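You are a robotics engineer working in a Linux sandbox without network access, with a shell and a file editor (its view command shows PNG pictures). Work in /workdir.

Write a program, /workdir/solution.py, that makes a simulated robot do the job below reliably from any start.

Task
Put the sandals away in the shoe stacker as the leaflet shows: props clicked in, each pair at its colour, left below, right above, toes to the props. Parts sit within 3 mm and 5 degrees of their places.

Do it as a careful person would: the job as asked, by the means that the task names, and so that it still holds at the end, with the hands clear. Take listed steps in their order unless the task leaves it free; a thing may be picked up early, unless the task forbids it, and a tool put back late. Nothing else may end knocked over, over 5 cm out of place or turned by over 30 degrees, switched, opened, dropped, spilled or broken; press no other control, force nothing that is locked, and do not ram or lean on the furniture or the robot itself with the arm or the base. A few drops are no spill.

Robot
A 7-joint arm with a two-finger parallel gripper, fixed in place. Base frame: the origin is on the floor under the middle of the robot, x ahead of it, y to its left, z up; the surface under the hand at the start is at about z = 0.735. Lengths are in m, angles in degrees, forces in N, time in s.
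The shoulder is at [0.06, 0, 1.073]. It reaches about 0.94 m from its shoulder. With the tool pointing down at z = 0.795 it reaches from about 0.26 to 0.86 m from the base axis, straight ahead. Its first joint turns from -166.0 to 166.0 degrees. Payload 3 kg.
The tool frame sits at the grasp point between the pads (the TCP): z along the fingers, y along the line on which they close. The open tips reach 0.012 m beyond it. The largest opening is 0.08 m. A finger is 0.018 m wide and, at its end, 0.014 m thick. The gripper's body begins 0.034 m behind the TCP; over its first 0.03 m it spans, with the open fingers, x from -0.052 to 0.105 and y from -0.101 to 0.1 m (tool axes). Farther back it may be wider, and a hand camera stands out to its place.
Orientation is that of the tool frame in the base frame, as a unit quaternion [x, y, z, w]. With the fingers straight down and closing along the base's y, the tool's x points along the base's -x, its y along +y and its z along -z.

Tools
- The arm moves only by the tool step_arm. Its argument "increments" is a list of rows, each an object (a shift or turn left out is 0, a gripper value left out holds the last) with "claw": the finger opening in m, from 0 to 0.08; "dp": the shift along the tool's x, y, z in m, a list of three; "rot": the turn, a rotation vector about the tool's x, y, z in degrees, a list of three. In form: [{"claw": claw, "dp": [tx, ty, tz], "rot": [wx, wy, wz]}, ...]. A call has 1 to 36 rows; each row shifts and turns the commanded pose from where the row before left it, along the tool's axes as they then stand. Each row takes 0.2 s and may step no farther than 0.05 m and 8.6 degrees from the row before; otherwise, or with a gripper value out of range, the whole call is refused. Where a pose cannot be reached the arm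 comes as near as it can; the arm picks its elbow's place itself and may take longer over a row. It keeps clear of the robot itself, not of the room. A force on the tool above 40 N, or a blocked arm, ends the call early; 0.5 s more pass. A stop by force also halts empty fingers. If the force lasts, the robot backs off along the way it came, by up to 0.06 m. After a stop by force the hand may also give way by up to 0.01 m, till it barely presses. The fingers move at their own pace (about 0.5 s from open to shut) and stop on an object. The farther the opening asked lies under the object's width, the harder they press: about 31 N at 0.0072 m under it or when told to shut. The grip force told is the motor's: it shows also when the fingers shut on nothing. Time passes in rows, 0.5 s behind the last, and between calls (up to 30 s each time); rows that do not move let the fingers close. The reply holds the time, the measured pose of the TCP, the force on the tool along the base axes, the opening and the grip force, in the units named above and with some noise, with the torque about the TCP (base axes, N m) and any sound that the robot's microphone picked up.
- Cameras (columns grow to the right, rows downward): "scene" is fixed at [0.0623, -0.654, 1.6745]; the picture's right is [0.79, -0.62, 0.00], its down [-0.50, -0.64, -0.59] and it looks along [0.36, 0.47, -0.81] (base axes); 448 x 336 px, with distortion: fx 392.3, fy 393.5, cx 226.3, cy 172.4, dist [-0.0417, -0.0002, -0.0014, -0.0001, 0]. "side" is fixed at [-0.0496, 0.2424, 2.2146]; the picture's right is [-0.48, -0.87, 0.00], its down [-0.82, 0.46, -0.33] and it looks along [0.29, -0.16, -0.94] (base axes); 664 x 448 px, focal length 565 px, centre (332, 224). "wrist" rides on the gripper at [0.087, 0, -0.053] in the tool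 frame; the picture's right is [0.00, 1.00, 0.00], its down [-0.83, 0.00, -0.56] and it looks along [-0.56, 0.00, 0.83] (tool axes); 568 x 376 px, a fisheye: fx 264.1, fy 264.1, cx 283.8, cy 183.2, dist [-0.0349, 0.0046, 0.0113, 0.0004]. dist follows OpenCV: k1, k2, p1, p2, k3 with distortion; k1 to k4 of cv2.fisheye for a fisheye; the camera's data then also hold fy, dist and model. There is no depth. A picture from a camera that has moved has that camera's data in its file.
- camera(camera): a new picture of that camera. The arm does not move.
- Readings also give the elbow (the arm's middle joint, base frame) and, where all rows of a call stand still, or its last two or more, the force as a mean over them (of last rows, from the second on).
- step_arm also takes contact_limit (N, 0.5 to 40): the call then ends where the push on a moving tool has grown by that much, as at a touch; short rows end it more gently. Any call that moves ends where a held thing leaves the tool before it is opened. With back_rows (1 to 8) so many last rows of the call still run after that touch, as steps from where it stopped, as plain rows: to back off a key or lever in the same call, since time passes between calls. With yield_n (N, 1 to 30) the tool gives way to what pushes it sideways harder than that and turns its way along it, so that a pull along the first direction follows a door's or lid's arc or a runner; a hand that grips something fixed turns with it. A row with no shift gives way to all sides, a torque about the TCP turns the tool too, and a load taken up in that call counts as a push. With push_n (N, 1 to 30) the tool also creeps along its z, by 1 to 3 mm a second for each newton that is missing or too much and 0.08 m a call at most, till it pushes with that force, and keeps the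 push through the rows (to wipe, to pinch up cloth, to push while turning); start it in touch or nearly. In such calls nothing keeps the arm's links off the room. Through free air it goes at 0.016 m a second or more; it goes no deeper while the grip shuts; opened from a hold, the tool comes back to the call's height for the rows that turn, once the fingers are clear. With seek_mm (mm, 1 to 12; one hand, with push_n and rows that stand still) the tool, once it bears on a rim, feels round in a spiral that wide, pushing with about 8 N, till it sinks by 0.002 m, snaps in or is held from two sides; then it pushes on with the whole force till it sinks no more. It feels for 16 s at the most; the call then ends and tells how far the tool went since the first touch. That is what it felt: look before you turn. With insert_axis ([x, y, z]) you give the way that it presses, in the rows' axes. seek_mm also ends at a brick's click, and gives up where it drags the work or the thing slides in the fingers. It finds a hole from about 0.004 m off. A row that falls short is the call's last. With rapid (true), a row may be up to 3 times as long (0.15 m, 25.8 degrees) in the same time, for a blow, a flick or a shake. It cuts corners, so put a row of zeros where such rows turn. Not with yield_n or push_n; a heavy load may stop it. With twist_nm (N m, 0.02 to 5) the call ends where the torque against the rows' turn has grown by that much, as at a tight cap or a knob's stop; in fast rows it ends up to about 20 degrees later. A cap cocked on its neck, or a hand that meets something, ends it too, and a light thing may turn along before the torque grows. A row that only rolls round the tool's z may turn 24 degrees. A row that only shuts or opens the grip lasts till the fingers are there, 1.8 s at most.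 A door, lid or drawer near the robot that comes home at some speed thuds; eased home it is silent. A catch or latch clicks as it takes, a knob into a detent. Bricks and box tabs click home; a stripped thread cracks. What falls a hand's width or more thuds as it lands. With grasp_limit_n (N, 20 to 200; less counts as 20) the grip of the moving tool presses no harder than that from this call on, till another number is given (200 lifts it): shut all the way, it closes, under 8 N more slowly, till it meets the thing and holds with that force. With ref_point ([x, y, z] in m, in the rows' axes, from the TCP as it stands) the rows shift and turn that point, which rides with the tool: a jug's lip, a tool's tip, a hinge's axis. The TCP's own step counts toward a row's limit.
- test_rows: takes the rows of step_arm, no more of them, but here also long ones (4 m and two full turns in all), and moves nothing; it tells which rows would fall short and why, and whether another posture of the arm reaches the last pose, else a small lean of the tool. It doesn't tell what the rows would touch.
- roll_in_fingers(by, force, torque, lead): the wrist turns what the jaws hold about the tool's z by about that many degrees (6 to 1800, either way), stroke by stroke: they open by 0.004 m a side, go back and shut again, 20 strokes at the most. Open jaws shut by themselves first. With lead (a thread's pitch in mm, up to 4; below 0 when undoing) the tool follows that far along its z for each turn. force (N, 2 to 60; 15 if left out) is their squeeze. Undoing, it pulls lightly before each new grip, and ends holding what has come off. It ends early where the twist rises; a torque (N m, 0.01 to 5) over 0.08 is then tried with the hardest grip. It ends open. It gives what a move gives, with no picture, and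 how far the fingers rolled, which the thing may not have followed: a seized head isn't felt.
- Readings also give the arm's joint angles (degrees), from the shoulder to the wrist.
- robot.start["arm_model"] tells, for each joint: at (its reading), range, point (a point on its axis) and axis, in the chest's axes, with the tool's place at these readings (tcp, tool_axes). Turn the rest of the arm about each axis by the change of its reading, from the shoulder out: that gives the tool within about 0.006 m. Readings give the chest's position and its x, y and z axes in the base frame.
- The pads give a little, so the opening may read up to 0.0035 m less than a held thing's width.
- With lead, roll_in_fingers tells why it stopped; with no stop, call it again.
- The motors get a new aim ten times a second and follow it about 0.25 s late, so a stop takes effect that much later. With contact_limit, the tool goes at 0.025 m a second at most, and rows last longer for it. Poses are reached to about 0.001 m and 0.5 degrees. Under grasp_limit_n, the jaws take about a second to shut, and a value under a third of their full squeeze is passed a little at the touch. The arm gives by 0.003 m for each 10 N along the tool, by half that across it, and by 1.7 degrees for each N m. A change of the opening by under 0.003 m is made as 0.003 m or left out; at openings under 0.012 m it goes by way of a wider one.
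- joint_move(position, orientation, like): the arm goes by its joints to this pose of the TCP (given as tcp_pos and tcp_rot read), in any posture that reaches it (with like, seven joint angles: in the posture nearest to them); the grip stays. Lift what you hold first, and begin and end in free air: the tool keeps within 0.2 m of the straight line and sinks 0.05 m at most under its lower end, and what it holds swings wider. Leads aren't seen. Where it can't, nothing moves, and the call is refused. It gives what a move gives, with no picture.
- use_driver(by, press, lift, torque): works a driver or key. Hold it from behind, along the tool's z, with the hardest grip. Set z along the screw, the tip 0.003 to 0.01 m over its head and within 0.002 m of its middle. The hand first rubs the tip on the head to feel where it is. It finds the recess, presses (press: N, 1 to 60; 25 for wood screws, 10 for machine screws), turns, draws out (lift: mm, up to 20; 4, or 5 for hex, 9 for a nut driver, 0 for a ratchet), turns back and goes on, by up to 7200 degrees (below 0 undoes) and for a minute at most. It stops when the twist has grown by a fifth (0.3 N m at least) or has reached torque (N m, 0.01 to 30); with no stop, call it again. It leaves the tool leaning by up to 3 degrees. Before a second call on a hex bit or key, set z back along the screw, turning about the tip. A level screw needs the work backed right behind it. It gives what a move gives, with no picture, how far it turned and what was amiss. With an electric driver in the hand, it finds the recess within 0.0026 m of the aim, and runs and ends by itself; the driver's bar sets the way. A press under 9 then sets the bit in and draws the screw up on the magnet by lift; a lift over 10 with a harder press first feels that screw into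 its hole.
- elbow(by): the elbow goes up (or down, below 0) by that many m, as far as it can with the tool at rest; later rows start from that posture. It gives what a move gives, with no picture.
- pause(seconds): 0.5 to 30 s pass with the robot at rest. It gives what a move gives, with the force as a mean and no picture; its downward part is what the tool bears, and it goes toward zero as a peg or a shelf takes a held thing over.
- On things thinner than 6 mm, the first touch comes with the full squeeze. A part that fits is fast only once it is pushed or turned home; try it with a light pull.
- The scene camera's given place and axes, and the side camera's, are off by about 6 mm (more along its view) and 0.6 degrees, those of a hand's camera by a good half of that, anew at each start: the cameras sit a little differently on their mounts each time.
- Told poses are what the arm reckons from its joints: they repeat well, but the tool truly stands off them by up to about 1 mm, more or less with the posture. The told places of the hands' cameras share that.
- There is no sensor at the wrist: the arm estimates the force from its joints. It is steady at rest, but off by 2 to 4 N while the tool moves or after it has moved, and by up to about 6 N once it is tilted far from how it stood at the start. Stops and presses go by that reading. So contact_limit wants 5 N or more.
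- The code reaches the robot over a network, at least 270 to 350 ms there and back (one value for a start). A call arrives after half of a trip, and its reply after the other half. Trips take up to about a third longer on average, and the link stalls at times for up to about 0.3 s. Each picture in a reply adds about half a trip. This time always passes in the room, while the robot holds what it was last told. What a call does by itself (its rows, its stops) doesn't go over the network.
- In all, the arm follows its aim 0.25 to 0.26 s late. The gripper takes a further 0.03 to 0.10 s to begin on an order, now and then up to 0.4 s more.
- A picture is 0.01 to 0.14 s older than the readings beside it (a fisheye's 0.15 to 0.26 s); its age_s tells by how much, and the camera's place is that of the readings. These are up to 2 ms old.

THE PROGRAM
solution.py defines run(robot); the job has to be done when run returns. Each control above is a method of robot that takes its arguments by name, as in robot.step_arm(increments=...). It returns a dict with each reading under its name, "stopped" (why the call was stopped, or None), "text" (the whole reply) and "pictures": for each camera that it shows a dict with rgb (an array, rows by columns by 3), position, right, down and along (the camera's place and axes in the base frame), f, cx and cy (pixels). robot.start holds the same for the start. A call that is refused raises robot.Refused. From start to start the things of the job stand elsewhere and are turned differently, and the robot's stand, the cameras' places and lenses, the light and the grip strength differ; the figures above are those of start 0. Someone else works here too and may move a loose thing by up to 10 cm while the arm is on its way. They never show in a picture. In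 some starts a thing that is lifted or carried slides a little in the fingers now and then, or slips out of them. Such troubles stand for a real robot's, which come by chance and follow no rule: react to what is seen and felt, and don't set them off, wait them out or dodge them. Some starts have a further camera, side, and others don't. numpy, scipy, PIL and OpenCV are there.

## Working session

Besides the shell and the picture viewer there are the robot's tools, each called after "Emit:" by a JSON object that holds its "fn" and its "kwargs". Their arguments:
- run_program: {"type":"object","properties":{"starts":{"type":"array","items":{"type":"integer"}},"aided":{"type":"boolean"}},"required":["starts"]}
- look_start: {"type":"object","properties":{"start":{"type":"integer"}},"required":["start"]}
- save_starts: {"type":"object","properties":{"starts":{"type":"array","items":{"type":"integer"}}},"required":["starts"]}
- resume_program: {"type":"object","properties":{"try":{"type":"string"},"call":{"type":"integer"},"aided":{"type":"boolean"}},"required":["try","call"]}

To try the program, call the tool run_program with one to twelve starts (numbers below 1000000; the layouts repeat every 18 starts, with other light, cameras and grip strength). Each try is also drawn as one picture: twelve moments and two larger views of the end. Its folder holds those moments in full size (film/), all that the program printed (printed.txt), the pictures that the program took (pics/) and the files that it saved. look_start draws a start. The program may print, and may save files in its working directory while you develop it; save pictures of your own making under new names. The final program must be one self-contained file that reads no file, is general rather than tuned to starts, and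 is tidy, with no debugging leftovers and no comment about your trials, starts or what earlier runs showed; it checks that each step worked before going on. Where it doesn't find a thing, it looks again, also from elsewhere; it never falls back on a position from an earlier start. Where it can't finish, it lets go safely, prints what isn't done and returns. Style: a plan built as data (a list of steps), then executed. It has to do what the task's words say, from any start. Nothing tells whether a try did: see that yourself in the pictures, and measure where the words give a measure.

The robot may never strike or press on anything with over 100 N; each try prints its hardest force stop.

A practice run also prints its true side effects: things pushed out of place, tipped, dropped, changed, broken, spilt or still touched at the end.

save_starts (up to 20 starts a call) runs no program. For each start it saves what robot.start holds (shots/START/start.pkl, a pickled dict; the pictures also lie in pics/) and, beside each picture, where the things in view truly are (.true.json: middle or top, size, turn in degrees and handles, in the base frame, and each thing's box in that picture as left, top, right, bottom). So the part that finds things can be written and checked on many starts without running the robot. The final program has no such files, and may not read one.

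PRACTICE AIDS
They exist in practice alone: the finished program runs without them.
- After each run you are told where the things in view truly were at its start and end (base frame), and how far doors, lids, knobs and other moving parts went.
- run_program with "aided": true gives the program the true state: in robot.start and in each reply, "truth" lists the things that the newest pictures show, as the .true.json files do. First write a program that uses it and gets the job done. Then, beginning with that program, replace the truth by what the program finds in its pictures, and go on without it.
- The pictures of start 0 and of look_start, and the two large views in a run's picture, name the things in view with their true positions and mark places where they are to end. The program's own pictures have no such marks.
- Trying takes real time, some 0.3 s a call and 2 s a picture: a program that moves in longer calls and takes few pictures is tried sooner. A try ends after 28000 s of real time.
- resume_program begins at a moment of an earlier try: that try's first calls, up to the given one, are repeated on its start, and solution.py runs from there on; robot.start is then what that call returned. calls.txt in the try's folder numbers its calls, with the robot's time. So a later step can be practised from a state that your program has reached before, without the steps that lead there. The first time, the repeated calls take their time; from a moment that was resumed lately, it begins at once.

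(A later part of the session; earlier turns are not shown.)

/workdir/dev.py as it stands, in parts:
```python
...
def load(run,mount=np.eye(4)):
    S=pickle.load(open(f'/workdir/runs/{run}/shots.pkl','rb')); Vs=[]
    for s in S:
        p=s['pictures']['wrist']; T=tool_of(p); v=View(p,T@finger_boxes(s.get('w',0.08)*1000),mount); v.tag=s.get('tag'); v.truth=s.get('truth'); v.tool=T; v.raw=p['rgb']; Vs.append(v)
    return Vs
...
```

View /workdir/runs/032_start263/film.png

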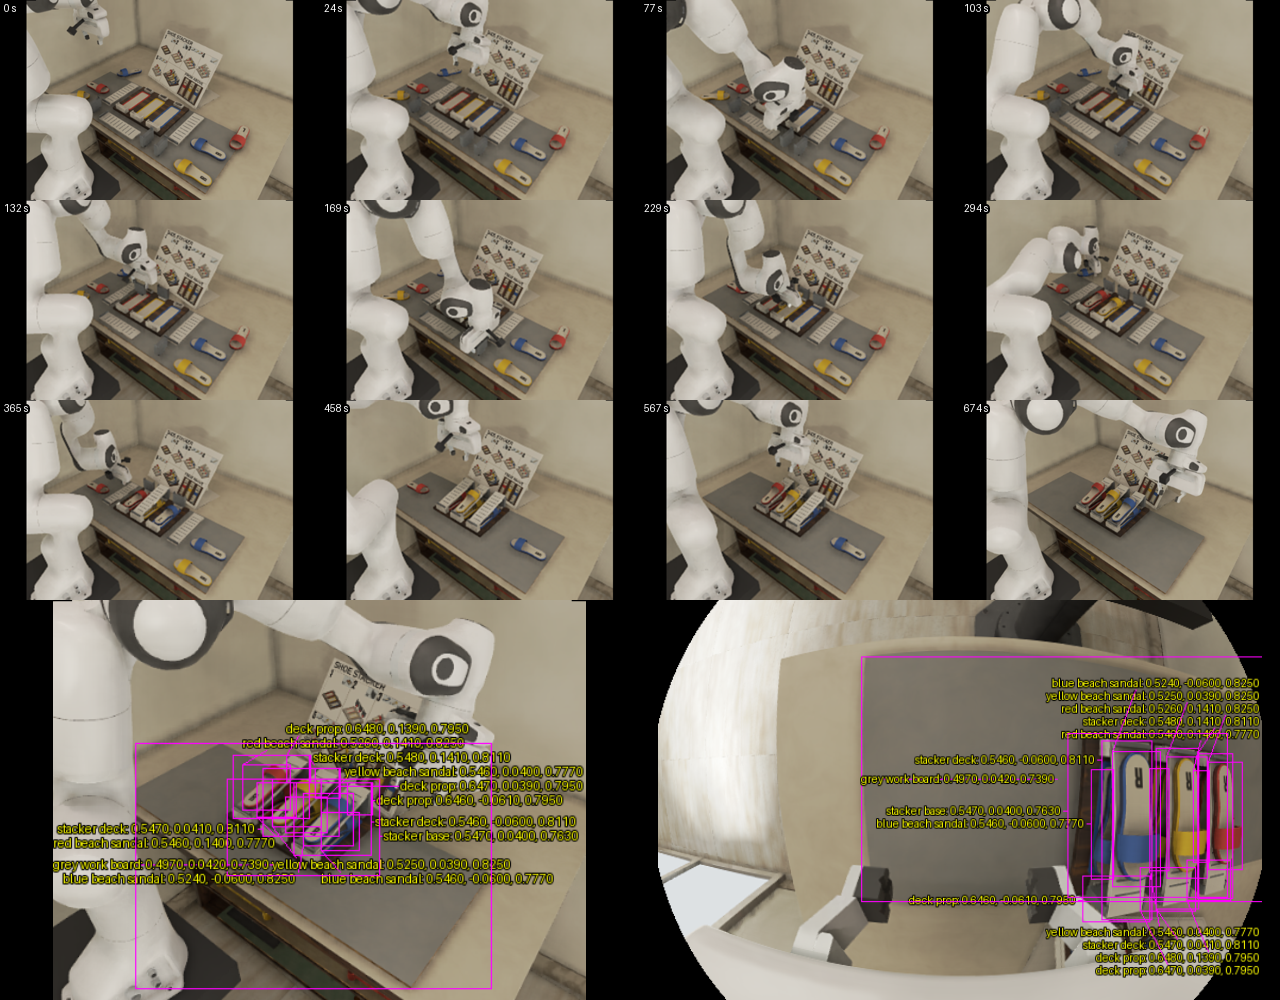

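```bash
cd /workdir && ls runs/032_start263 && head -c 1200 runs/032_start263/calls.txt && awk '{print substr($0,1,170)}' runs/032_start263/calls.txt | sed -n 195,275p; ls start0 start0/pics; ls
```

```text
calls.txt
film
film.png
pics
printed.txt
solution.py
1 1.2 s step_arm
2 1.6 s test_rows
3 4.5 s step_arm
4 4.8 s camera
5 6.2 s test_rows
6 9.4 s step_arm
7 9.8 s camera
8 10.4 s test_rows
9 12.9 s step_arm
10 13.2 s camera
11 13.8 s test_rows
12 18.2 s step_arm
13 18.6 s camera
14 19.3 s test_rows
15 23.5 s step_arm
16 23.9 s camera
17 24.5 s test_rows
18 26.9 s step_arm
19 27.2 s camera
20 27.9 s test_rows
21 32.6 s step_arm
22 32.9 s camera
23 33.5 s test_rows
24 38.0 s step_arm
25 38.3 s camera
26 39.0 s test_rows
27 41.4 s step_arm
28 41.7 s camera
29 72.2 s test_rows
30 76.9 s step_arm
31 77.2 s camera
32 78.7 s step_arm
33 79.1 s test_rows
34 81.1 s step_arm
35 84.4 s step_arm
36 85.6 s step_arm
37 86.0 s test_rows
38 89.8 s step_arm
39 90.2 s test_rows
40 94.3 s step_arm
41 94.7 s camera
42 96.7 s step_arm
43 97.0 s camera
44 100.3 s step_arm
45 103.2 s step_arm
46 105.2 s step_arm
47 105.6 s test_rows
48 108.1 s step_arm
49 108.4 s camera
50 109.6 s test_rows
51 114.2 s step_arm
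52 114.5 s camera
53 116.2 s step_arm
54 116.5 s test_rows
55 118.6 s step_arm
56 121.8 s step_arm
57 123.5 s step_arm
58 123.9 s test_rows
59 127.6 s step_arm
60 128.1 s test_rows
61 131.5 s step_arm
62 131.8 s camera
63 139.6 s step_arm
64 140.0 s 195 386.5 s test_rows
196 388.7 s step_arm
197 389.3 s camera
198 391.5 s test_rows
199 399.2 s step_arm
200 399.6 s camera
201 401.3 s step_arm
202 401.7 s test_rows
203 403.8 s step_arm
204 407.0 s step_arm
205 408.7 s step_arm
206 409.2 s test_rows
207 413.1 s step_arm
208 413.4 s camera
209 415.0 s step_arm
210 415.4 s camera
211 417.3 s step_arm
212 417.7 s camera
213 420.4 s step_arm
214 421.6 s step_arm
215 422.1 s test_rows
216 424.7 s step_arm
217 425.1 s camera
218 427.9 s test_rows
219 432.7 s step_arm
220 433.1 s camera
221 434.4 s step_arm
222 434.8 s test_rows
223 436.9 s step_arm
224 440.1 s step_arm
225 441.3 s step_arm
226 441.9 s test_rows
227 447.5 s step_arm
228 447.9 s camera
229 449.7 s step_arm
230 450.0 s camera
231 451.6 s step_arm
232 453.4 s step_arm
233 454.7 s step_arm
234 458.3 s step_arm
235 463.4 s joint_move
236 463.8 s test_rows
237 466.9 s step_arm
238 467.2 s camera
239 468.8 s test_rows
240 473.7 s step_arm
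241 474.0 s camera
242 475.6 s step_arm
243 476.0 s test_rows
244 478.1 s step_arm
245 481.3 s step_arm
246 482.5 s step_arm
247 483.1 s test_rows
248 488.8 s step_arm
249 489.2 s camera
250 493.3 s step_arm
251 493.7 s camera
252 495.2 s step_arm
253 496.3 s step_arm
254 497.9 s step_arm
255 499.0 s step_arm
256 499.4 s test_rows
257 501.9 s step_arm
258 502.2 s camera
259 503.9 s test_rows
260 509.0 s step_arm
261 509.3 s camera
262 510.9 s step_arm
263 511.2 s test_rows
264 513.3 s step_arm
265 516.5 s step_arm
266 517.8 s step_arm
267 518.3 s test_rows
268 520.1 s step_arm
269 521.9 s pause
270 523.8 s pause
271 525.6 s pause
272 527.2 s step_arm
273 528.9 s step_arm
274 529.3 s test_rows
275 535.7 s step_arm
start0:
pics

start0/pics:
000_scene.json
000_scene.png
000_side.json
000_side.png
000_wrist.json
000_wrist.png
aided1.py
boxfit.py
build.sh
cal0.npy
cal0.py
cases
d0.npy
debug.py
dev.py
e2.py
e3.py
e4.py
e5.py
e6.py
e7.py
e8.py
e_tmp.py
ed.py
ev.py
exp1.py
f1.py
f2.py
f3.py
f4.py
final_032.py
flip.py
flipdeck.py
geo.py
kin.py
lay.py
leaf.pkl
lg.sh
lib0.py
lib1.py
mkcases.py
mont.py
pics
r019.txt
r029.txt
r032.txt
refine.py
refine2.py
replay.py
res204.py
res248.py
resume.py
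runs
shots
solution.py
sp.pkl
src
src_014
src_015
src_019
src_024
src_026
start0
stress.py
stress_far.py
stress_props.py
t1.py
t10.py
t11.py
t12.py
t13.py
t14.py
t15.py
t16.py
t17.py
t18.py
t19.py
t2.py
t20.py
t21.py
t22.py
t23.py
t24.py
t25.py
t26.py
t27.py
t28.py
t29.py
t3.py
t30.py
t31.py
t32.py
t33.py
t34.py
t35.py
t36.py
t37.py
t38.py
t39.py
t4.py
t40.py
t41.py
t42.py
t43.py
t44.py
t45.py
t46.py
t47.py
t48.py
t49.py
t5.py
t50.py
t51.py
t52.py
t53.py
t54.py
t6.py
t60.py
t61.py
t7.py
t8.py
t9.py
tp.py
undist.py
v
```

View /workdir/start0/pics/000_side.png

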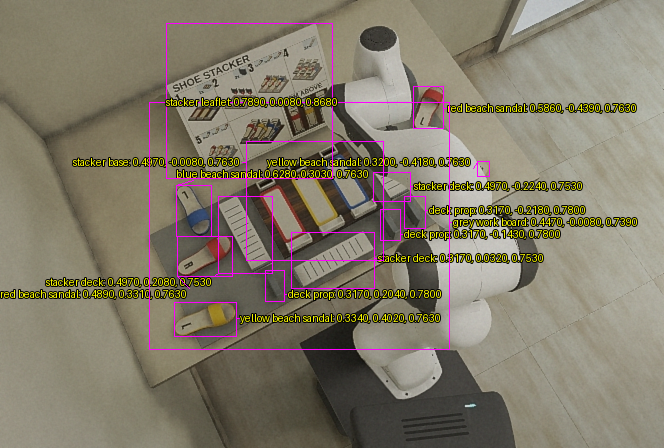

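```bash
cd /workdir; ls shots | head -30; python3 - <<'E'
import json,glob
f=sorted(glob.glob('shots/0/**/*side*.true.json',recursive=True))
print(f)
for t in json.load(open(f[0])) if isinstance(json.load(open(f[0])),list) else json.load(open(f[0])).items():
    print(t)
E
```

```text
0
1
10
11
12
13
14
15
16
17
2
3
4
5
6
7
8
9
['shots/0/pics/000_side.true.json']
('time_s', 0.0)
('things', [{'name': 'red beach sandal', 'centre': [0.586, -0.439, 0.763], 'size': [0.16, 0.059, 0.04], 'yaw': -51.0, 'tilt': 0, 'foot_top_z': [0.743, 0.783], 'box': [413, 86, 443, 128]}, {'name': 'stacker deck', 'centre': [0.497, 0.208, 0.753], 'size': [0.058, 0.222, 0.021], 'yaw': -90.0, 'tilt': 0, 'foot_top_z': [0.743, 0.764], 'box': [218, 196, 272, 273]}, {'name': 'red beach sandal', 'centre': [0.489, 0.331, 0.763], 'size': [0.16, 0.059, 0.04], 'yaw': -87.0, 'tilt': 0, 'foot_top_z': [0.743, 0.783], 'box': [177, 236, 232, 276]}, {'name': 'yellow beach sandal', 'centre': [0.334, 0.402, 0.763], 'size': [0.16, 0.059, 0.04], 'yaw': -98.0, 'tilt': 0, 'foot_top_z': [0.743, 0.783], 'box': [174, 302, 236, 336]}, {'name': 'stacker deck', 'centre': [0.317, 0.032, 0.753], 'size': [0.058, 0.222, 0.021], 'yaw': 180.0, 'tilt': 0, 'foot_top_z': [0.743, 0.764], 'box': [291, 232, 374, 288]}, {'name': 'yellow beach sandal', 'centre': [0.32, -0.418, 0.763], 'size': [0.16, 0.059, 0.04], 'yaw': 118.0, 'tilt': 0, 'foot_top_z': [0.743, 0.783], 'box': [477, 161, 489, 176]}, {'name': 'blue beach sandal', 'centre': [0.628, 0.303, 0.763], 'size': [0.16, 0.059, 0.04], 'yaw': -178.0, 'tilt': 0, 'foot_top_z': [0.743, 0.783], 'box': [176, 185, 211, 236]}, {'name': 'stacker deck', 'centre': [0.497, -0.224, 0.753], 'size': [0.058, 0.222, 0.021], 'yaw': -90.0, 'tilt': 0, 'foot_top_z': [0.743, 0.764], 'box': [373, 172, 410, 201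]}, {'name': 'blue beach sandal', 'centre': [0.447, -0.366, 0.763], 'size': [0.16, 0.059, 0.04], 'yaw': 91.0, 'tilt': 0, 'foot_top_z': [0.743, 0.783]}, {'name': 'deck prop', 'centre': [0.317, 0.204, 0.78], 'size': [0.07, 0.016, 0.075], 'yaw': 0.0, 'tilt': 0, 'foot_top_z': [0.743, 0.818], 'box': [265, 270, 284, 301]}, {'name': 'deck prop', 'centre': [0.317, -0.143, 0.78], 'size': [0.07, 0.016, 0.075], 'yaw': 0.0, 'tilt': 0, 'foot_top_z': [0.743, 0.818], 'box': [380, 209, 400, 240]}, {'name': 'deck prop', 'centre': [0.317, -0.218, 0.78], 'size': [0.07, 0.016, 0.075], 'yaw': 0.0, 'tilt': 0, 'foot_top_z': [0.743, 0.818], 'box': [404, 196, 425, 228]}, {'name': 'stacker base', 'centre': [0.497, -0.008, 0.763], 'size': [0.31, 0.235, 0.041], 'yaw': -90.0, 'tilt': 0, 'foot_top_z': [0.743, 0.784], 'box': [246, 141, 383, 260]}, {'name': 'grey work board', 'centre': [0.447, -0.008, 0.739], 'size': [0.9, 0.35, 0.008], 'yaw': -90.0, 'tilt': 0, 'foot_top_z': [0.735, 0.743], 'box': [149, 102, 449, 349]}, {'name': 'stacker leaflet', 'centre': [0.789, 0.008, 0.868], 'size': [0.42, 0.193, 0.265], 'yaw': -92.0, 'tilt': 0, 'foot_top_z': [0.735, 1.0], 'box': [166, 23, 332, 178]}])
```

```bash
cd /workdir && grep -l leaf.pkl *.py; ls -la v | head -60; for f in $(grep -l leaf.pkl *.py); do echo "### $f"; cat $f; done | head -150
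```

```text
total 18892
drwxr-xr-x  2 agent agent    4096 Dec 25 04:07 .
drwxr-xr-x 14 agent agent    4096 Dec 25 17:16 ..
-rw-r--r--  1 agent agent 1339432 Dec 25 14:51 a.png
-rw-r--r--  1 agent agent     610 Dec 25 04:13 a.txt
-rw-r--r--  1 agent agent   15004 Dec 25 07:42 b.png
-rw-r--r--  1 agent agent 1938146 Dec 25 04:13 c.png
-rw-r--r--  1 agent agent 1585979 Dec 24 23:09 iso.png
-rw-r--r--  1 agent agent 1973730 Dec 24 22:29 leaf.png
-rw-r--r--  1 agent agent 3968251 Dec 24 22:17 m_side.png
-rw-r--r--  1 agent agent 3968074 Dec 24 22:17 m_wrist.png
-rw-r--r--  1 agent agent 1049788 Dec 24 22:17 s0_scene.png
-rw-r--r--  1 agent agent 2027123 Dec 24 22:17 s0_side.png
-rw-r--r--  1 agent agent 1447623 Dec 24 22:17 s0_wrist.png
```

View /workdir/v/leaf.png

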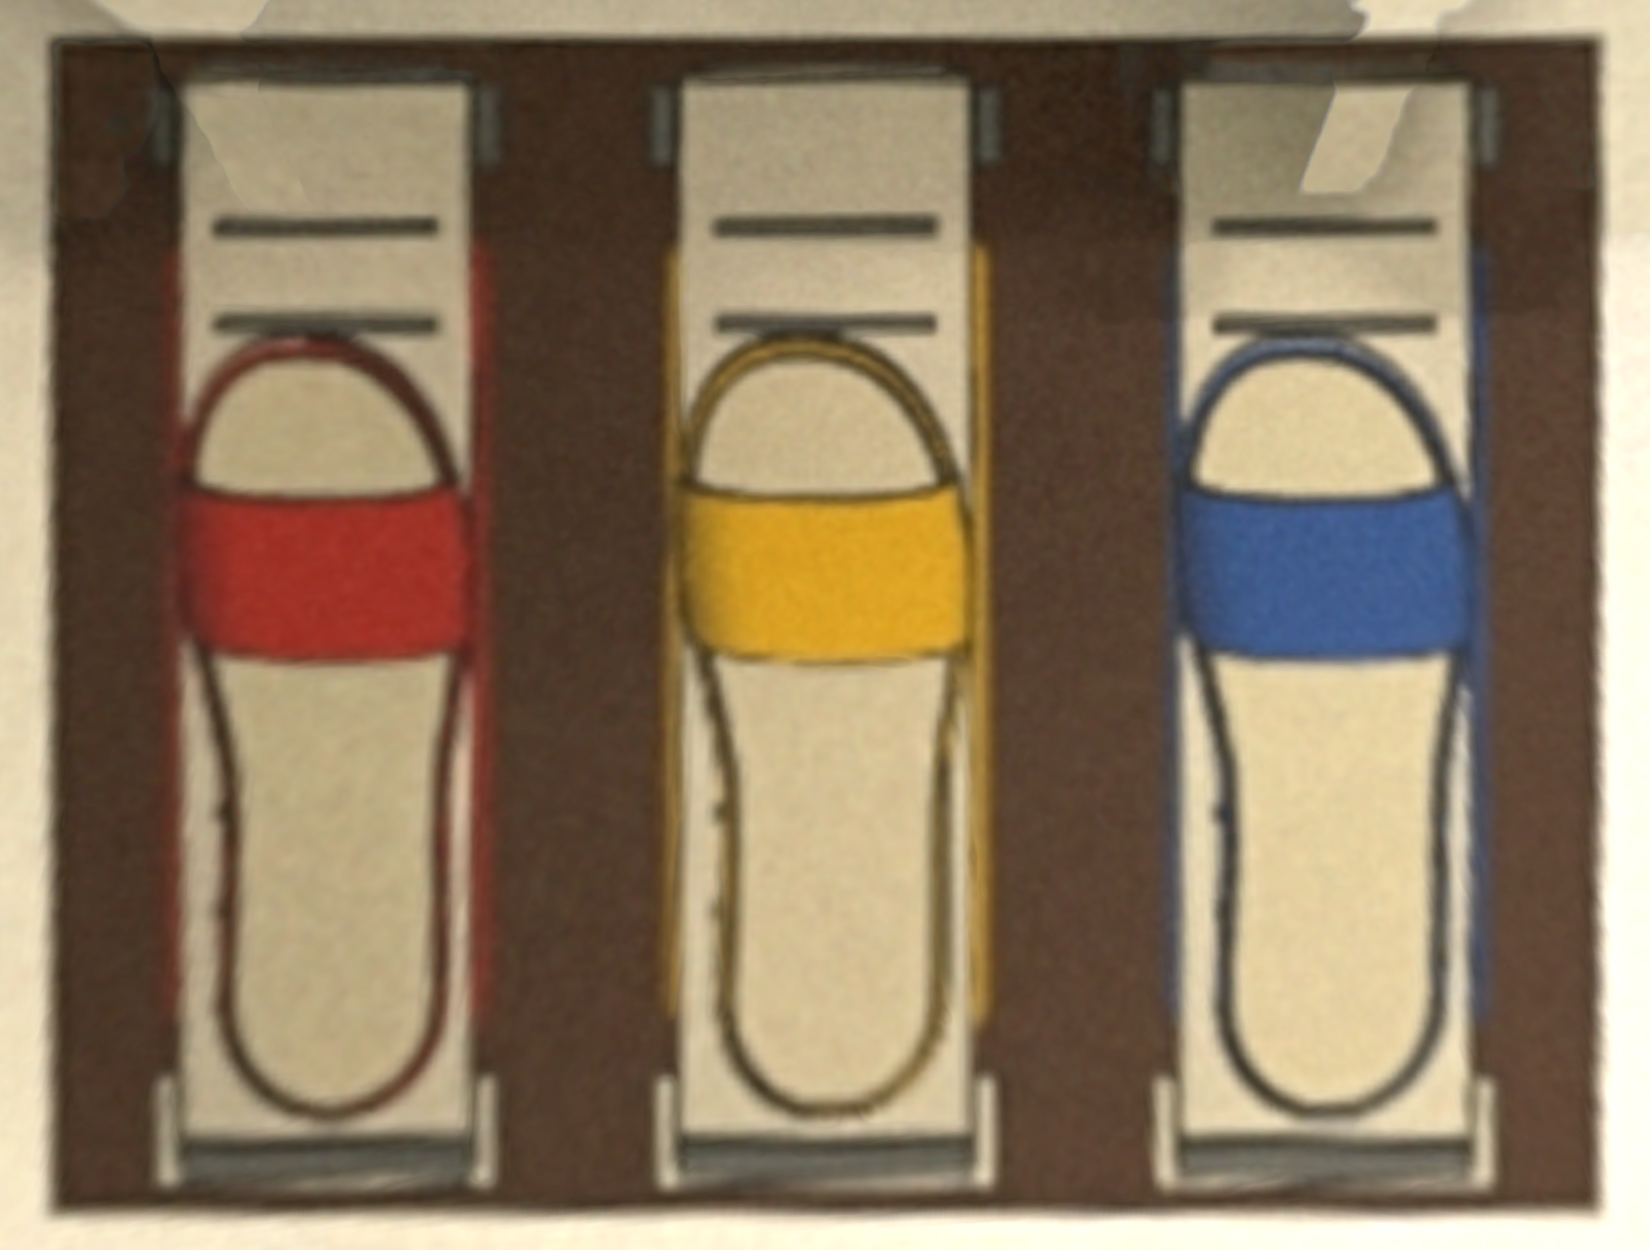

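View /workdir/v/iso.png

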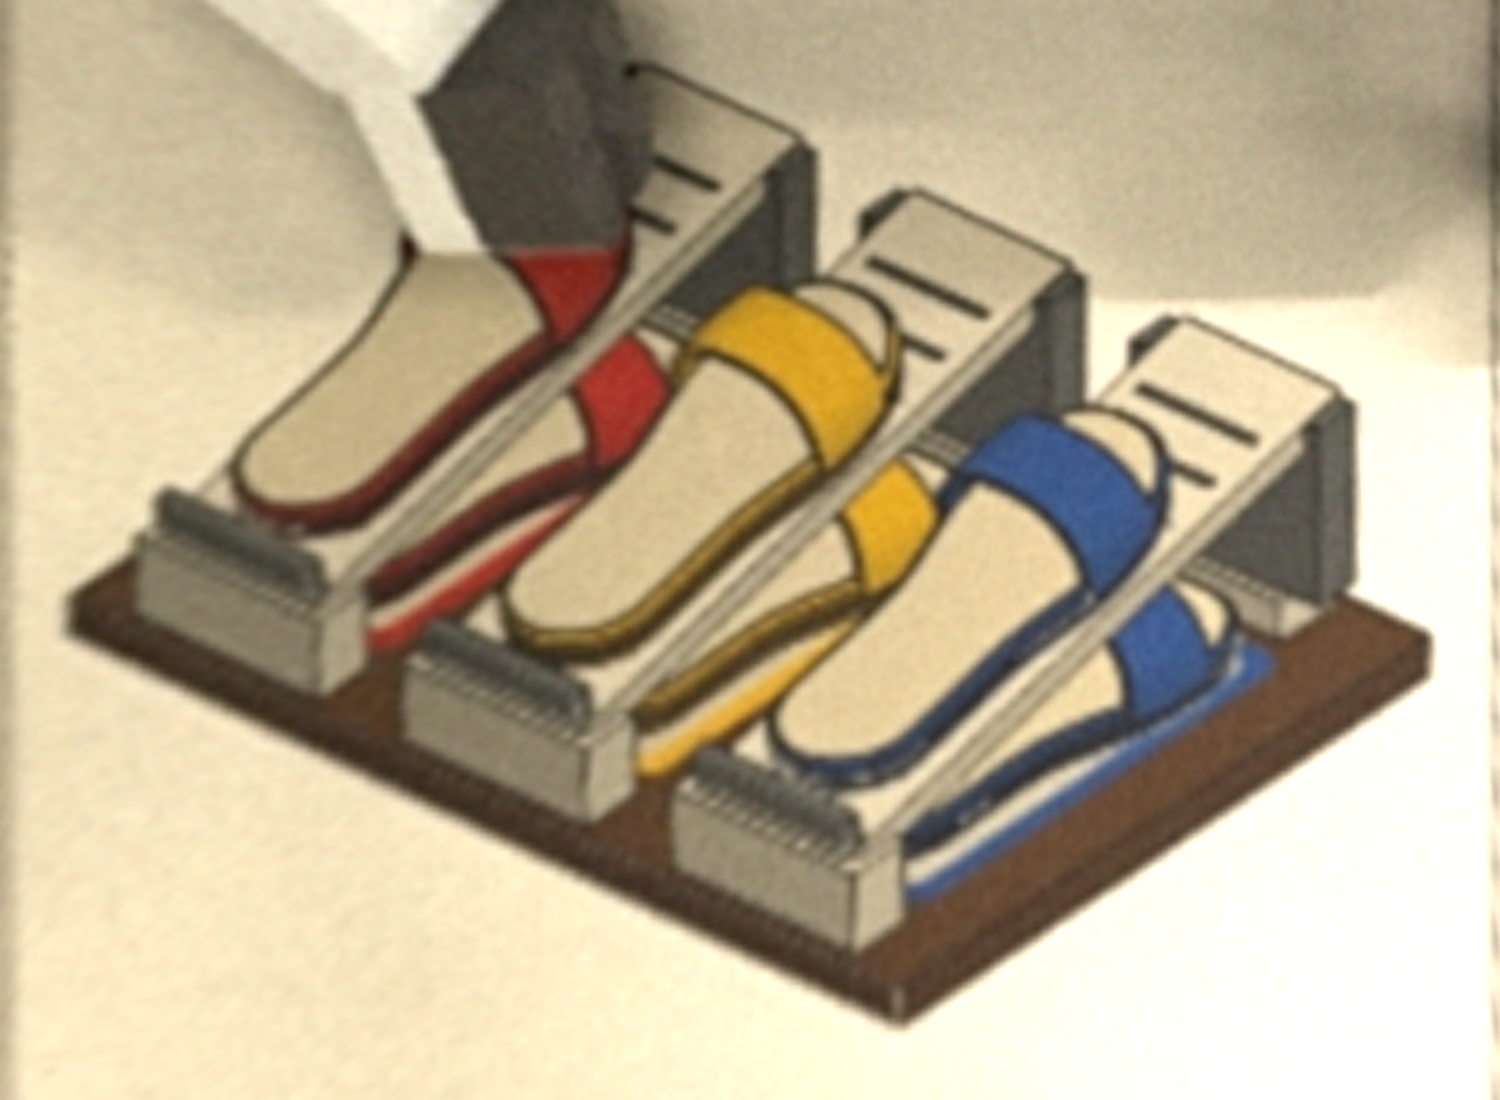

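```bash
cd /workdir && sed -i 's/^W=.*/W=[(x,y,z,a) for y in (100,0,-100) for x,z,a in ((-1,777,0),(0,811,90),(-22.5,825,0))]+[(100,y,795,90) for y in (100,0,-100)]/' ev.py && python3 ev.py r032.txt; python3 - <<'E'
rows=[r.split() for r in open('/workdir/runs/032_start263/calls.txt')]
t=0;out=[]
for r in rows:
    n,T,name=r[0],float(r[1]),r[3]
    out.append(f"{n}{ {'step_arm':'S','test_rows':'t','camera':'C','pause':'P','joint_move':'J'}.get(name,name)}{T-t:.1f}"+('\n' if name=='camera' else ''))
    t=T
print(' '.join(out).replace('\n ',' | '))
E
cat debug.py; cat resume.py | head -40; ls runs/032_start263/pics | tr '\n' ' '
```

```text
260 worst 1.6 mm (part 5 [-1.5 -0.4  0. ]), 0.9 deg
261 worst 1.7 mm (part 0 [-1.7  0.4  0. ]), 1.1 deg
262 worst 1.8 mm (part 8 [1.8 0.3 0. ]), 0.9 deg
263 worst 1.3 mm (part 2 [1.  0.9 0. ]), 1.3 deg
264 worst 1.5 mm (part 5 [-1.5 -0.   0. ]), 1.0 deg
265 worst 1.9 mm (part 2 [0.7 1.7 0. ]), 0.7 deg
266 worst 2.2 mm (part 8 [2. 0. 1.]), 0.8 deg
267 worst 1.8 mm (part 8 [ 1.8 -0.1  0. ]), 1.1 deg
268 worst 2.3 mm (part 6 [ 2.1 -1.1  0. ]), 1.8 deg
269 worst 2.6 mm (part 2 [ 2.  -1.7  0. ]), 1.0 deg
270 worst 1.8 mm (part 5 [-1.5  1.   0. ]), 1.0 deg
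271 worst 1.7 mm (part 8 [1.6 0.4 0. ]), 2.2 deg
lower [ 0.04  0.05  0.   -0.31] [0.72 0.56 0.   0.8 ]
deck [-0.07  0.42  0.   -0.04] [0.61 0.61 0.   0.26]
upper [0.06 0.09 0.03 0.24] [1.07 0.66 0.16 0.71]
prop [ 0.02  0.16 -0.03 -0.17] [0.47 0.4  0.16 0.37]
1S1.2 2t0.4 3S2.9 4C0.3 | 5t1.4 6S3.2 7C0.4 | 8t0.6 9S2.5 10C0.3 | 11t0.6 12S4.4 13C0.4 | 14t0.7 15S4.2 16C0.4 | 17t0.6 18S2.4 19C0.3 | 20t0.7 21S4.7 22C0.3 | 23t0.6 24S4.5 25C0.3 | 26t0.7 27S2.4 28C0.3 | 29t30.5 30S4.7 31C0.3 | 32S1.5 33t0.4 34S2.0 35S3.3 36S1.2 37t0.4 38S3.8 39t0.4 40S4.1 41C0.4 | 42S2.0 43C0.3 | 44S3.3 45S2.9 46S2.0 47t0.4 48S2.5 49C0.3 | 50t1.2 51S4.6 52C0.3 | 53S1.7 54t0.3 55S2.1 56S3.2 57S1.7 58t0.4 59S3.7 60t0.5 61S3.4 62C0.3 | 63S7.8 64C0.4 | 65S2.1 66C0.4 | 67S3.3 68S2.8 69S2.1 70t0.5 71S2.4 72C0.3 | 73t1.3 74S4.7 75C0.4 | 76S1.6 77t0.4 78S2.1 79S3.2 80S1.8 81t0.4 82S3.6 83S4.1 84t1.0 85S3.4 86C0.3 | 87S2.2 88C0.3 | 89S1.5 90S2.9 91S2.8 92S1.6 93t0.4 94S2.5 95C0.3 | 96S5.2 97J5.7 98t0.4 99S5.0 100C0.4 | 101S1.4 102t0.4 103S2.0 104S3.2 105S1.8 106t0.7 107S6.4 108C0.4 | 109S1.7 110C0.4 | 111S2.3 112S1.2 113t0.4 114S2.3 115C0.3 | 116t1.2 117S7.2 118C0.4 | 119S1.5 120t0.4 121S2.1 122S3.3 123S1.2 124t0.8 125S8.1 126S1.2 127C0.4 | 128S4.5 129C0.3 | 130S1.8 131C0.3 | 132S1.4 133C0.4 | 134S2.3 135S1.2 136t0.3 137S2.5 138C0.3 | 139t1.2 140S3.9 141C0.3 | 142S1.6 143t0.3 144S2.4 145S3.4 146S1.2 147t0.7 148S8.0 149S1.3 150C0.3 | 151S1.9 152C0.4 | 153S2.2 154S1.3 155t0.4 156S2.2 157C0.4 | 158t3.8 159S4.2 160C0.3 | 161S1.7 162t0.4 163S2.0 164S3.3 165S1.8 166t0.4 167S5.9 168C0.3 | 169S5.6 170C0.4 | 171S1.6 172S1.1 173S1.0 174S2.1 175S1.2 176t0.5 177S2.4 178C0.3 | 179t2.1 180S7.7 181C0.3 | 182S1.8 183t0.4 184S2.0 185S3.2 186S1.8 187t0.4 188S3.9 189C0.3 | 190S1.8 191C0.3 | 192S1.6 193S2.2 194S1.2 195t0.4 196S2.2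 197C0.6 | 198t2.2 199S7.7 200C0.4 | 201S1.7 202t0.4 203S2.1 204S3.2 205S1.7 206t0.5 207S3.9 208C0.3 | 209S1.6 210C0.4 | 211S1.9 212C0.4 | 213S2.7 214S1.2 215t0.5 216S2.6 217C0.4 | 218t2.8 219S4.8 220C0.4 | 221S1.3 222t0.4 223S2.1 224S3.2 225S1.2 226t0.6 227S5.6 228C0.4 | 229S1.8 230C0.3 | 231S1.6 232S1.8 233S1.3 234S3.6 235J5.1 236t0.4 237S3.1 238C0.3 | 239t1.6 240S4.9 241C0.3 | 242S1.6 243t0.4 244S2.1 245S3.2 246S1.2 247t0.6 248S5.7 249C0.4 | 250S4.1 251C0.4 | 252S1.5 253S1.1 254S1.6 255S1.1 256t0.4 257S2.5 258C0.3 | 259t1.7 260S5.1 261C0.3 | 262S1.6 263t0.3 264S2.1 265S3.2 266S1.3 267t0.5 268S1.8 269P1.8 270P1.9 271P1.8 272S1.6 273S1.7 274t0.4 275S6.4 276C0.4 | 277t0.7 278S3.6 279C0.4 | 280t0.6 281S3.8 282C0.4 | 283t0.6 284S6.4 285C0.4 | 286t0.6 287S2.4 288C0.4 | 289t0.6 290S4.5 291C0.3 | 292t0.6 293S4.3 294C0.5 | 295t0.6 296S2.6 297C0.4 | 298t0.5 299S4.7 300C0.4 | 301t0.6 302S4.4 303C0.4 | 304t0.6 305S2.4 306C0.4 | 307t17.8 308S5.0 309C0.4 | 310S1.5 311t0.4 312S2.0 313S3.3 314S1.2 315t0.6 316S5.7 317C0.3 | 318S2.0 319C0.3 | 320S1.6 321S1.0 322S1.1 323S1.9 324S1.2 325t0.4 326S2.3 327C0.3 | 328t1.1 329S4.8 330C0.3 | 331t0.6 332S2.4 333C0.4 | 334t0.6 335S4.4 336C0.4 | 337t0.6 338S4.3 339C0.3 | 340t0.7 341S2.4 342C0.4 | 343t0.6 344S4.7 345C0.3 | 346t0.7 347S4.4 348C0.3 | 349t0.7 350S2.5 351C0.4



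# ======== development only
import pickle as _pickle, time as _time, traceback as _tb, zlib as _zlib
np.set_printoptions(precision=1, suppress=True, linewidth=200)
_real_run = run
_LOG = []
_STATE = {'t': 0, 'n': 0, 'pic': 0, 'truth': None, 'job': None}
def log(*a):
    _LOG.append('[%3d p%d %5.1f] ' % (_STATE['n'], _STATE['pic'], _STATE['t']) + ' '.join(str(x) for x in a))
class Recorder:
    def __init__(s, robot):
        s._r = robot; s.start = robot.start; s.Refused = robot.Refused; s.tape = [('start', {}, s._pack(robot.start))]
    def _pack(s, r):
        r = dict(r); r['pictures'] = {k: dict(p, rgb=cv2.imencode('.png', p['rgb'])[1].tobytes()) for k, p in r.get('pictures', {}).items() if k == 'wrist'}; return r
    def __getattr__(s, name):
        def call(**kw):
            try: r = getattr(s._r, name)(**kw)
            except s.Refused as e:
                s.tape.append((name, kw, 'REFUSED ' + str(e))); log('REFUSED', name, e); raise
            s.tape.append((name, kw, s._pack(r)))
            _STATE['n'] += 1
            _STATE['t'] = r.get('time', _STATE['t'])
            if name == 'camera': _STATE['pic'] += 1
            if r.get('truth') and name == 'camera': _STATE['truth'] = r['truth']
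            if name == 'test_rows':
                if 'fall short' in r['text']: log('   test:', r['text'][r['text'].find('(row'):][:90].replace('\n', ' '))
            elif name != 'camera':
                extra = [l[:110] for l in r['text'].split('\n') if not l.startswith(('time', 'tcp_', 'ft_force', 'moment', 'grip_w', 'grasp_f', 'joint', 'elbow', 'chest', 'stops so', 'mean force'))]
                if extra: log('   >>', name, extra, 'F', r.get('ft_force'))
            return r
        return call
def _truth(name, T):
    tr = _STATE['truth']
    if not tr: return ''
    key = {'prop': 'deck prop', 'deck': 'stacker deck', 'base': 'stacker base'}.get(name) or name.split()[1]
    c = {'prop': (0, 0, 37.5), 'deck': (0, 0, 10.4), 'base': (0, 0, 6)}.get(name, (0, 0, 19.8))
    p = apply(T, np.array([c], float))[0]
    ts = [t for t in tr if t['name'].startswith(key)]
    if not ts: return 'truth: not in view'
    t = min(ts, key=lambda t: norm(np.array(t['centre']) * 1000 - p))
    yaw = t['yaw'] + (0 if 'sandal' in name else 90); dy = wrap(heading(T) - yaw)
    if name == 'prop': dy = (dy + 90) % 180 - 90
    return 'err %s yaw %.1f tilt %.1f/%s' % ((p - np.array(t['centre']) * 1000) @ pose(yaw=heading(T))[:3, :3], dy, slant(T), t['tilt'])
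def _six(T): return np.r_[T[:3, 3], heading(T), np.degrees(np.arcsin(T[2, 0])), np.degrees(np.arcsin(T[2, 1]))]
def _hook(cls, name, after=None, before=None):
    f = getattr(cls, name)
    def g(self, *a, **k):
        if before: before(self, *a, **k)
        t = _time.process_time(); r = f(self, *a, **k); _STATE['dt'] = _time.process_time() - t
        if after: after(self, r, *a, **k)
        return r
    setattr(cls, name, g)
def _parts(sc):
    for p in sc.parts:
        log('     ', p.kind.name, 'MISSING' if p.pose is None else (_six(inv(sc.base) @ p.pose), 'seated' if p.seated else '', _truth(p.kind.name, p.pose)))
def _sight(sc, r, part, guess, views, *a, **k):
    if len(views) == 1 or tuple(a[0]) == (3, 3, 1, 1.5, 1.5, 3):
        log('   sight', part.kind.name, 'share %.2f n %d merit %.2f' % (r[1], r[2], merit(part.kind.shape, *r, views)), 'moved', offset(guess, r[0]), _truth(part.kind.name, r[0]) if len(views) == 1 else '')
_hook(Scene, 'sight', _sight)
_hook(Scene, 'sight_base', lambda sc, r, *a: log('   base', None if r is None else (_six(inv(_STATE['b0']) @ r), _truth('base', r)), 'share %.2f n %d' % _STATE['fit'][1:]), lambda sc, *a: _STATE.update(b0=sc.base))
_hook(Scene, 'find_base', lambda sc, r, *a: log('find_base', r, None if sc.base is None else (_six(sc.base), _truth('base', sc.base)), '%.1fs' % _STATE['dt']))
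_hook(Scene, 'calibrate', lambda sc, r, *a: log('calibrate', r, offset(np.eye(4), sc.mount).round(2).tolist(), _six(sc.base), _truth('base', sc.base)))
_hook(Scene, 'read_colours', lambda sc, r, *a: log('colours', r, sc.grey, sc.bays))
_hook(Scene, 'find_board_and_leaflet', lambda sc, r, *a: log('board', r, _six(inv(sc.base) @ sc.board), None if sc.leaflet is None else _six(inv(sc.base) @ sc.leaflet)))
_hook(Scene, 'search', lambda sc, r, v, least: log('search', len(sc.others()), '%.1fs' % _STATE['dt']))
_hook(Handler, 'survey', lambda h, r: _parts(h.scene), lambda h: log('SURVEY'))
_hook(Handler, 'regroup', None, lambda h, g: log('REGROUP', h.arm.joints))
_hook(Handler, 'stopover', lambda h, r, p, *a: log('stopover', p.kind.name, None if r is None else (_six(r[0].grip.pose), _six(inv(h.scene.base) @ r[1])), '%.1fs' % _STATE['dt']))
_hook(Handler, 'approach', None, lambda h, p, w: log(' approach', p.kind.name, _six(inv(h.scene.base) @ p.pose), 'grip', _six(w.grip.pose), 'lean %.0f' % slant(w.at @ w.grip.pose), w.grip.opening, 'strain %.1f' % w.strain))
_hook(Handler, 'pick', lambda h, r, p, g: log(' picked', offset(p.pose @ g.pose, h.arm.hand), 'w %.1f f %.1f' % (h.arm.opening, h.arm.squeeze), h.arm.joints.round()))
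_hook(Handler, 'sight_load', lambda h, r, v: log('   load', r, offset(h.grip.pose, inv(h.load)), 'fits', _STATE['fits'] - _STATE['f0'], 'first %.2f n %d' % _STATE['hist'][_STATE['f0']], 'best %.2f' % max(x[0] for x in _STATE['hist'][_STATE['f0']:]), _truth(h.held.kind.name, h.held.pose)), lambda h, v: _STATE.update(f0=_STATE['fits']))
_hook(Handler, 'line_up', lambda h, r, *a: log(' lined up', offset(r, h.arm.hand), h.arm.joints.round()))
_hook(Job, 'obstacle', lambda j, r, p, *a: log('obstacle to', p.kind.name, ':', r.kind.name, bool(r.seated), '%.1fs' % _STATE['dt']))
_hook(Handler, 'set_down', lambda h, r, s: log(' set down'), lambda h, s: log(' setting down', h.held.kind.name, 'arc' if h.grip.arc else ''))
_hook(Handler, 'lower', lambda h, r, g: log(' lowered', r, offset(g, h.arm.hand)))
_hook(Handler, 'click_in', lambda h, r, g: log(' click', r, h.held.clicked, offset(g, h.arm.hand)))
_hook(Handler, 'let_go', None, lambda h: log('TROUBLE', _tb.format_exc().strip().split('\n')[-1], _six(h.arm.hand), 'w %.1f' % h.arm.opening))
_hook(Arm, 'settle', lambda a, r, g: log('   settled in', _STATE['n'] - _STATE['n0'], offset(g, a.hand).round(2).tolist()), lambda a, g: _STATE.update(n0=_STATE['n']))
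_hook(Job, 'attempt', None, lambda j, s: log('STEP', s.part, s.bay))
_hook(Job, 'inspect', lambda j, r, p, s, h: log(' INSPECT', s.part, s.bay, bool(p.seated), min((offset(j.scene.base @ j.place(s) @ t, p.pose) for t in p.kind.twins), key=norm)))
_hook(Job, 'work', None, lambda j: _STATE.update(job=j))
_CASES = []
def _state(job):
    sc = job.scene
    return dict(base=sc.base, board=sc.board, leaflet=sc.leaflet, grey=sc.grey, mount=sc.mount, bays=sc.bays, n=_STATE['n'], pic=_STATE['pic'],
        parts=[(p.pose, None if not p.seated else [s is p.seated for s in PLAN].index(True), p.clicked, p.last) for p in sc.parts])
_hook(Handler, 'survey', lambda h, r: _CASES[-1].append(_state(h)), lambda h: _CASES.append([_state(h)]))
_fit = fit
def fit(*a, **k):
    _STATE['fit'] = r = _fit(*a, **k); _STATE['fits'] += 1; _STATE['hist'].append(r[1:]); return r
_STATE.update(fits=0, hist=[]); MOST_MISHAPS = 7
def run(robot):
    rec = Recorder(robot); t0 = _time.process_time()
    try: _real_run(rec)
    except Exception:
        log(_tb.format_exc()); print(_tb.format_exc()[-600:])
    finally:
        log('END cpu %.0f' % (_time.process_time() - t0))
        if type(robot).__name__ != 'Tape':
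            open('log.txt', 'w').write('\n'.join(_LOG) + '\n'); _pickle.dump(rec.tape, open('tape.pkl', 'wb')); _pickle.dump(_CASES, open('cases.pkl', 'wb'))
        print('calls', _STATE['n'], 'pics', _STATE['pic'], 'time', _STATE['t'])
_hook(Handler, 'draw_in', lambda h, r, g: log(' drawn in', _six(inv(h.scene.base) @ h.arm.hand @ h.load), 'left to turn %.0f' % wrap(heading(g) - heading(h.arm.hand)), h.arm.joints.round()))

# ======== development only: the props are in already
def _props_in(sc, r, *a):
    for part, step in zip(sc.parts[:3], PLAN[:3]):
        part.pose, part.seated, part.clicked = sc.base @ _STATE['job'].place(step), step, True
_hook(Scene, 'find_board_and_leaflet', _props_in)
_search = Scene.search
def _search2(sc, views, least):
    if len(sc.others()) == 3: sc.search_board(views)
    _search(sc, views, least)
Scene.search = _search2
000_scene.json 000_scene.png 000_side.json 000_side.png 000_wrist.json 000_wrist.png 004_wrist.json 004_wrist.png 008_wrist.json 008_wrist.png 012_wrist.json 012_wrist.png 016_wrist.json 016_wrist.png 020_wrist.json 020_wrist.png 023_wrist.json 023_wrist.png 027_wrist.json 027_wrist.png 031_wrist.json 031_wrist.png 034_wrist.json 034_wrist.png 038_wrist.json 038_wrist.png 051_wrist.json 051_wrist.png 054_wrist.json 054_wrist.png 061_wrist.json 061_wrist.png 065_wrist.json 065_wrist.png 078_wrist.json 078_wrist.png 081_wrist.json 081_wrist.png 083_wrist.json 083_wrist.png 090_wrist.json 090_wrist.png 094_wrist.json 094_wrist.png 108_wrist.json 108_wrist.png 110_wrist.json 110_wrist.png 118_wrist.json 118_wrist.png 125_wrist.json 125_wrist.png 134_wrist.json 134_wrist.png 136_wrist.json 136_wrist.png 141_wrist.json 141_wrist.png 145_wrist.json 145_wrist.png 155_wrist.json 155_wrist.png 157_wrist.json 157_wrist.png 159_wrist.json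 159_wrist.png 161_wrist.json 161_wrist.png 167_wrist.json 167_wrist.png 170_wrist.json 170_wrist.png 180_wrist.json 180_wrist.png 182_wrist.json 182_wrist.png 188_wrist.json 188_wrist.png 191_wrist.json 191_wrist.png 200_wrist.json 200_wrist.png 203_wrist.json 203_wrist.png 211_wrist.json 211_wrist.png 215_wrist.json 215_wrist.png 223_wrist.json 223_wrist.png 225_wrist.json 225_wrist.png 232_wrist.json 232_wrist.png 235_wrist.json 235_wrist.png 244_wrist.json 244_wrist.png 246_wrist.json 246_wrist.png 248_wrist.json 248_wrist.png 253_wrist.json 253_wrist.png 257_wrist.json 257_wrist.png 265_wrist.json 265_wrist.png 267_wrist.json 267_wrist.png 276_wrist.json 276_wrist.png 279_wrist.json 279_wrist.png 288_wrist.json 288_wrist.png 290_wrist.json 290_wrist.png 297_wrist.json 297_wrist.png 301_wrist.json 301_wrist.png 316_wrist.json 316_wrist.png 320_wrist.json 320_wrist.png 323_wrist.json 323_wrist.png 326_wrist.json 326_wrist.png 329_wrist.json 329_wrist.png 332_wrist.json 332_wrist.png 336_wrist.json 336_wrist.png 339_wrist.json 339_wrist.png 342_wrist.json 342_wrist.png 345_wrist.json 345_wrist.png 348_wrist.json 348_wrist.png 352_wrist.json 352_wrist.png 360_wrist.json 360_wrist.png 362_wrist.json 362_wrist.png 371_wrist.json 371_wrist.png 374_wrist.json 374_wrist.png 377_wrist.json 377_wrist.png 380_wrist.json 380_wrist.png 383_wrist.json 383_wrist.png 386_wrist.json 386_wrist.png 389_wrist.json 389_wrist.png 393_wrist.json 393_wrist.png 396_wrist.json 396_wrist.png 
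```

```bash
cd /workdir && cat > solution.py <<'E'
def run(robot):
    print(robot.start['text'])
E
```

```text
(no output)
```

Emit:
{"fn": "resume_program", "kwargs": {"try": "032_start263", "call": 91}}

```text
start 263: the program ran to its end; ended at 192 s after 0 calls; force stops 0; side effects: stacker prop2 is still touched; picture: runs/033_start263/film.png
truly, at the start (base frame, m): red beach sandal middle [0.645, -0.394, 0.763], turned -175.0 degrees; stacker deck middle [0.547, 0.258, 0.753], turned -90.0 degrees; red beach sandal middle [0.497, 0.4, 0.763], turned -87.0 degrees; yellow beach sandal middle [0.366, 0.429, 0.763], turned -48.0 degrees; stacker deck middle [0.367, 0.082, 0.753], turned -180.0 degrees; yellow beach sandal middle [0.362, -0.326, 0.763], turned 89.0 degrees; blue beach sandal middle [0.736, 0.38, 0.759], turned 155.0 degrees; stacker deck middle [0.547, -0.174, 0.753], turned -90.0 degrees; blue beach sandal middle [0.497, -0.316, 0.763], turned 91.0 degrees; deck prop middle [0.367, 0.254, 0.78], turned 0.0 degrees; deck prop middle [0.367, -0.093, 0.78], turned 0.0 degrees; deck prop middle [0.367, -0.168, 0.78], turned 0.0 degrees; stacker base middle [0.547, 0.042, 0.763], turned -90.0 degrees; grey work board middle [0.497, 0.042, 0.739], turned -90.0 degrees
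truly, at the end (base frame, m): red beach sandal middle [0.645, -0.394, 0.763], turned -175.0 degrees; stacker deck middle [0.547, 0.258, 0.753], turned -90.0 degrees; red beach sandal middle [0.497, 0.4, 0.763], turned -87.0 degrees; yellow beach sandal middle [0.366, 0.429, 0.763], turned -48.0 degrees; stacker deck middle [0.367, 0.082, 0.753], turned -180.0 degrees; yellow beach sandal middle [0.362, -0.326, 0.763], turned 89.0 degrees; blue beach sandal middle [0.736, 0.38, 0.759], turned 155.0 degrees; stacker deck middle [0.547, -0.174, 0.753], turned -90.0 degrees; blue beach sandal middle [0.497, -0.316, 0.763], turned 91.0 degrees; deck prop middle [0.648, 0.139, 0.795], turned -91.0 degrees; deck prop middle [0.647, 0.039, 0.795], turned 89.0 degrees; deck prop middle [0.646, -0.061, 0.795], turned -91.0 degrees; stacker base middle [0.547, 0.04, 0.763], turned -91.0 degrees; grey work board middle [0.497, 0.042, 0.739], turned -90.0 degrees; stacker leaflet middle [0.837, 0.052, 0.868], turned -103.0 degrees
time: 191.5
tcp_pos: [0.6467, -0.061, 0.8158]
tcp_rot: [0.008, 1.0, 0.0, -0.004]
ft_force: [-4.9, 2.5, 22.9]
mean force: [-6.16, 3.5, 22.42]
moment: [-0.15, 0.5, 0.02]
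grip_width: 0.0694
grasp_force: 30.0
joint angles: [44.6, 47.3, -52.4, 114.0, 52.8, 47.1, -38.0]
elbow: [0.2959, 0.1411, 1.25]
joints allow a turn about the tool's z of: [160.0, -240.0]
chest position: [-0.0006, 0.0001, 1.0727]
chest axes: [[1.0, 0.0, 0.0007], [0.0, 1.0, -0.0001], [-0.0007, 0.0001, 1.0]]
heard: snap
```

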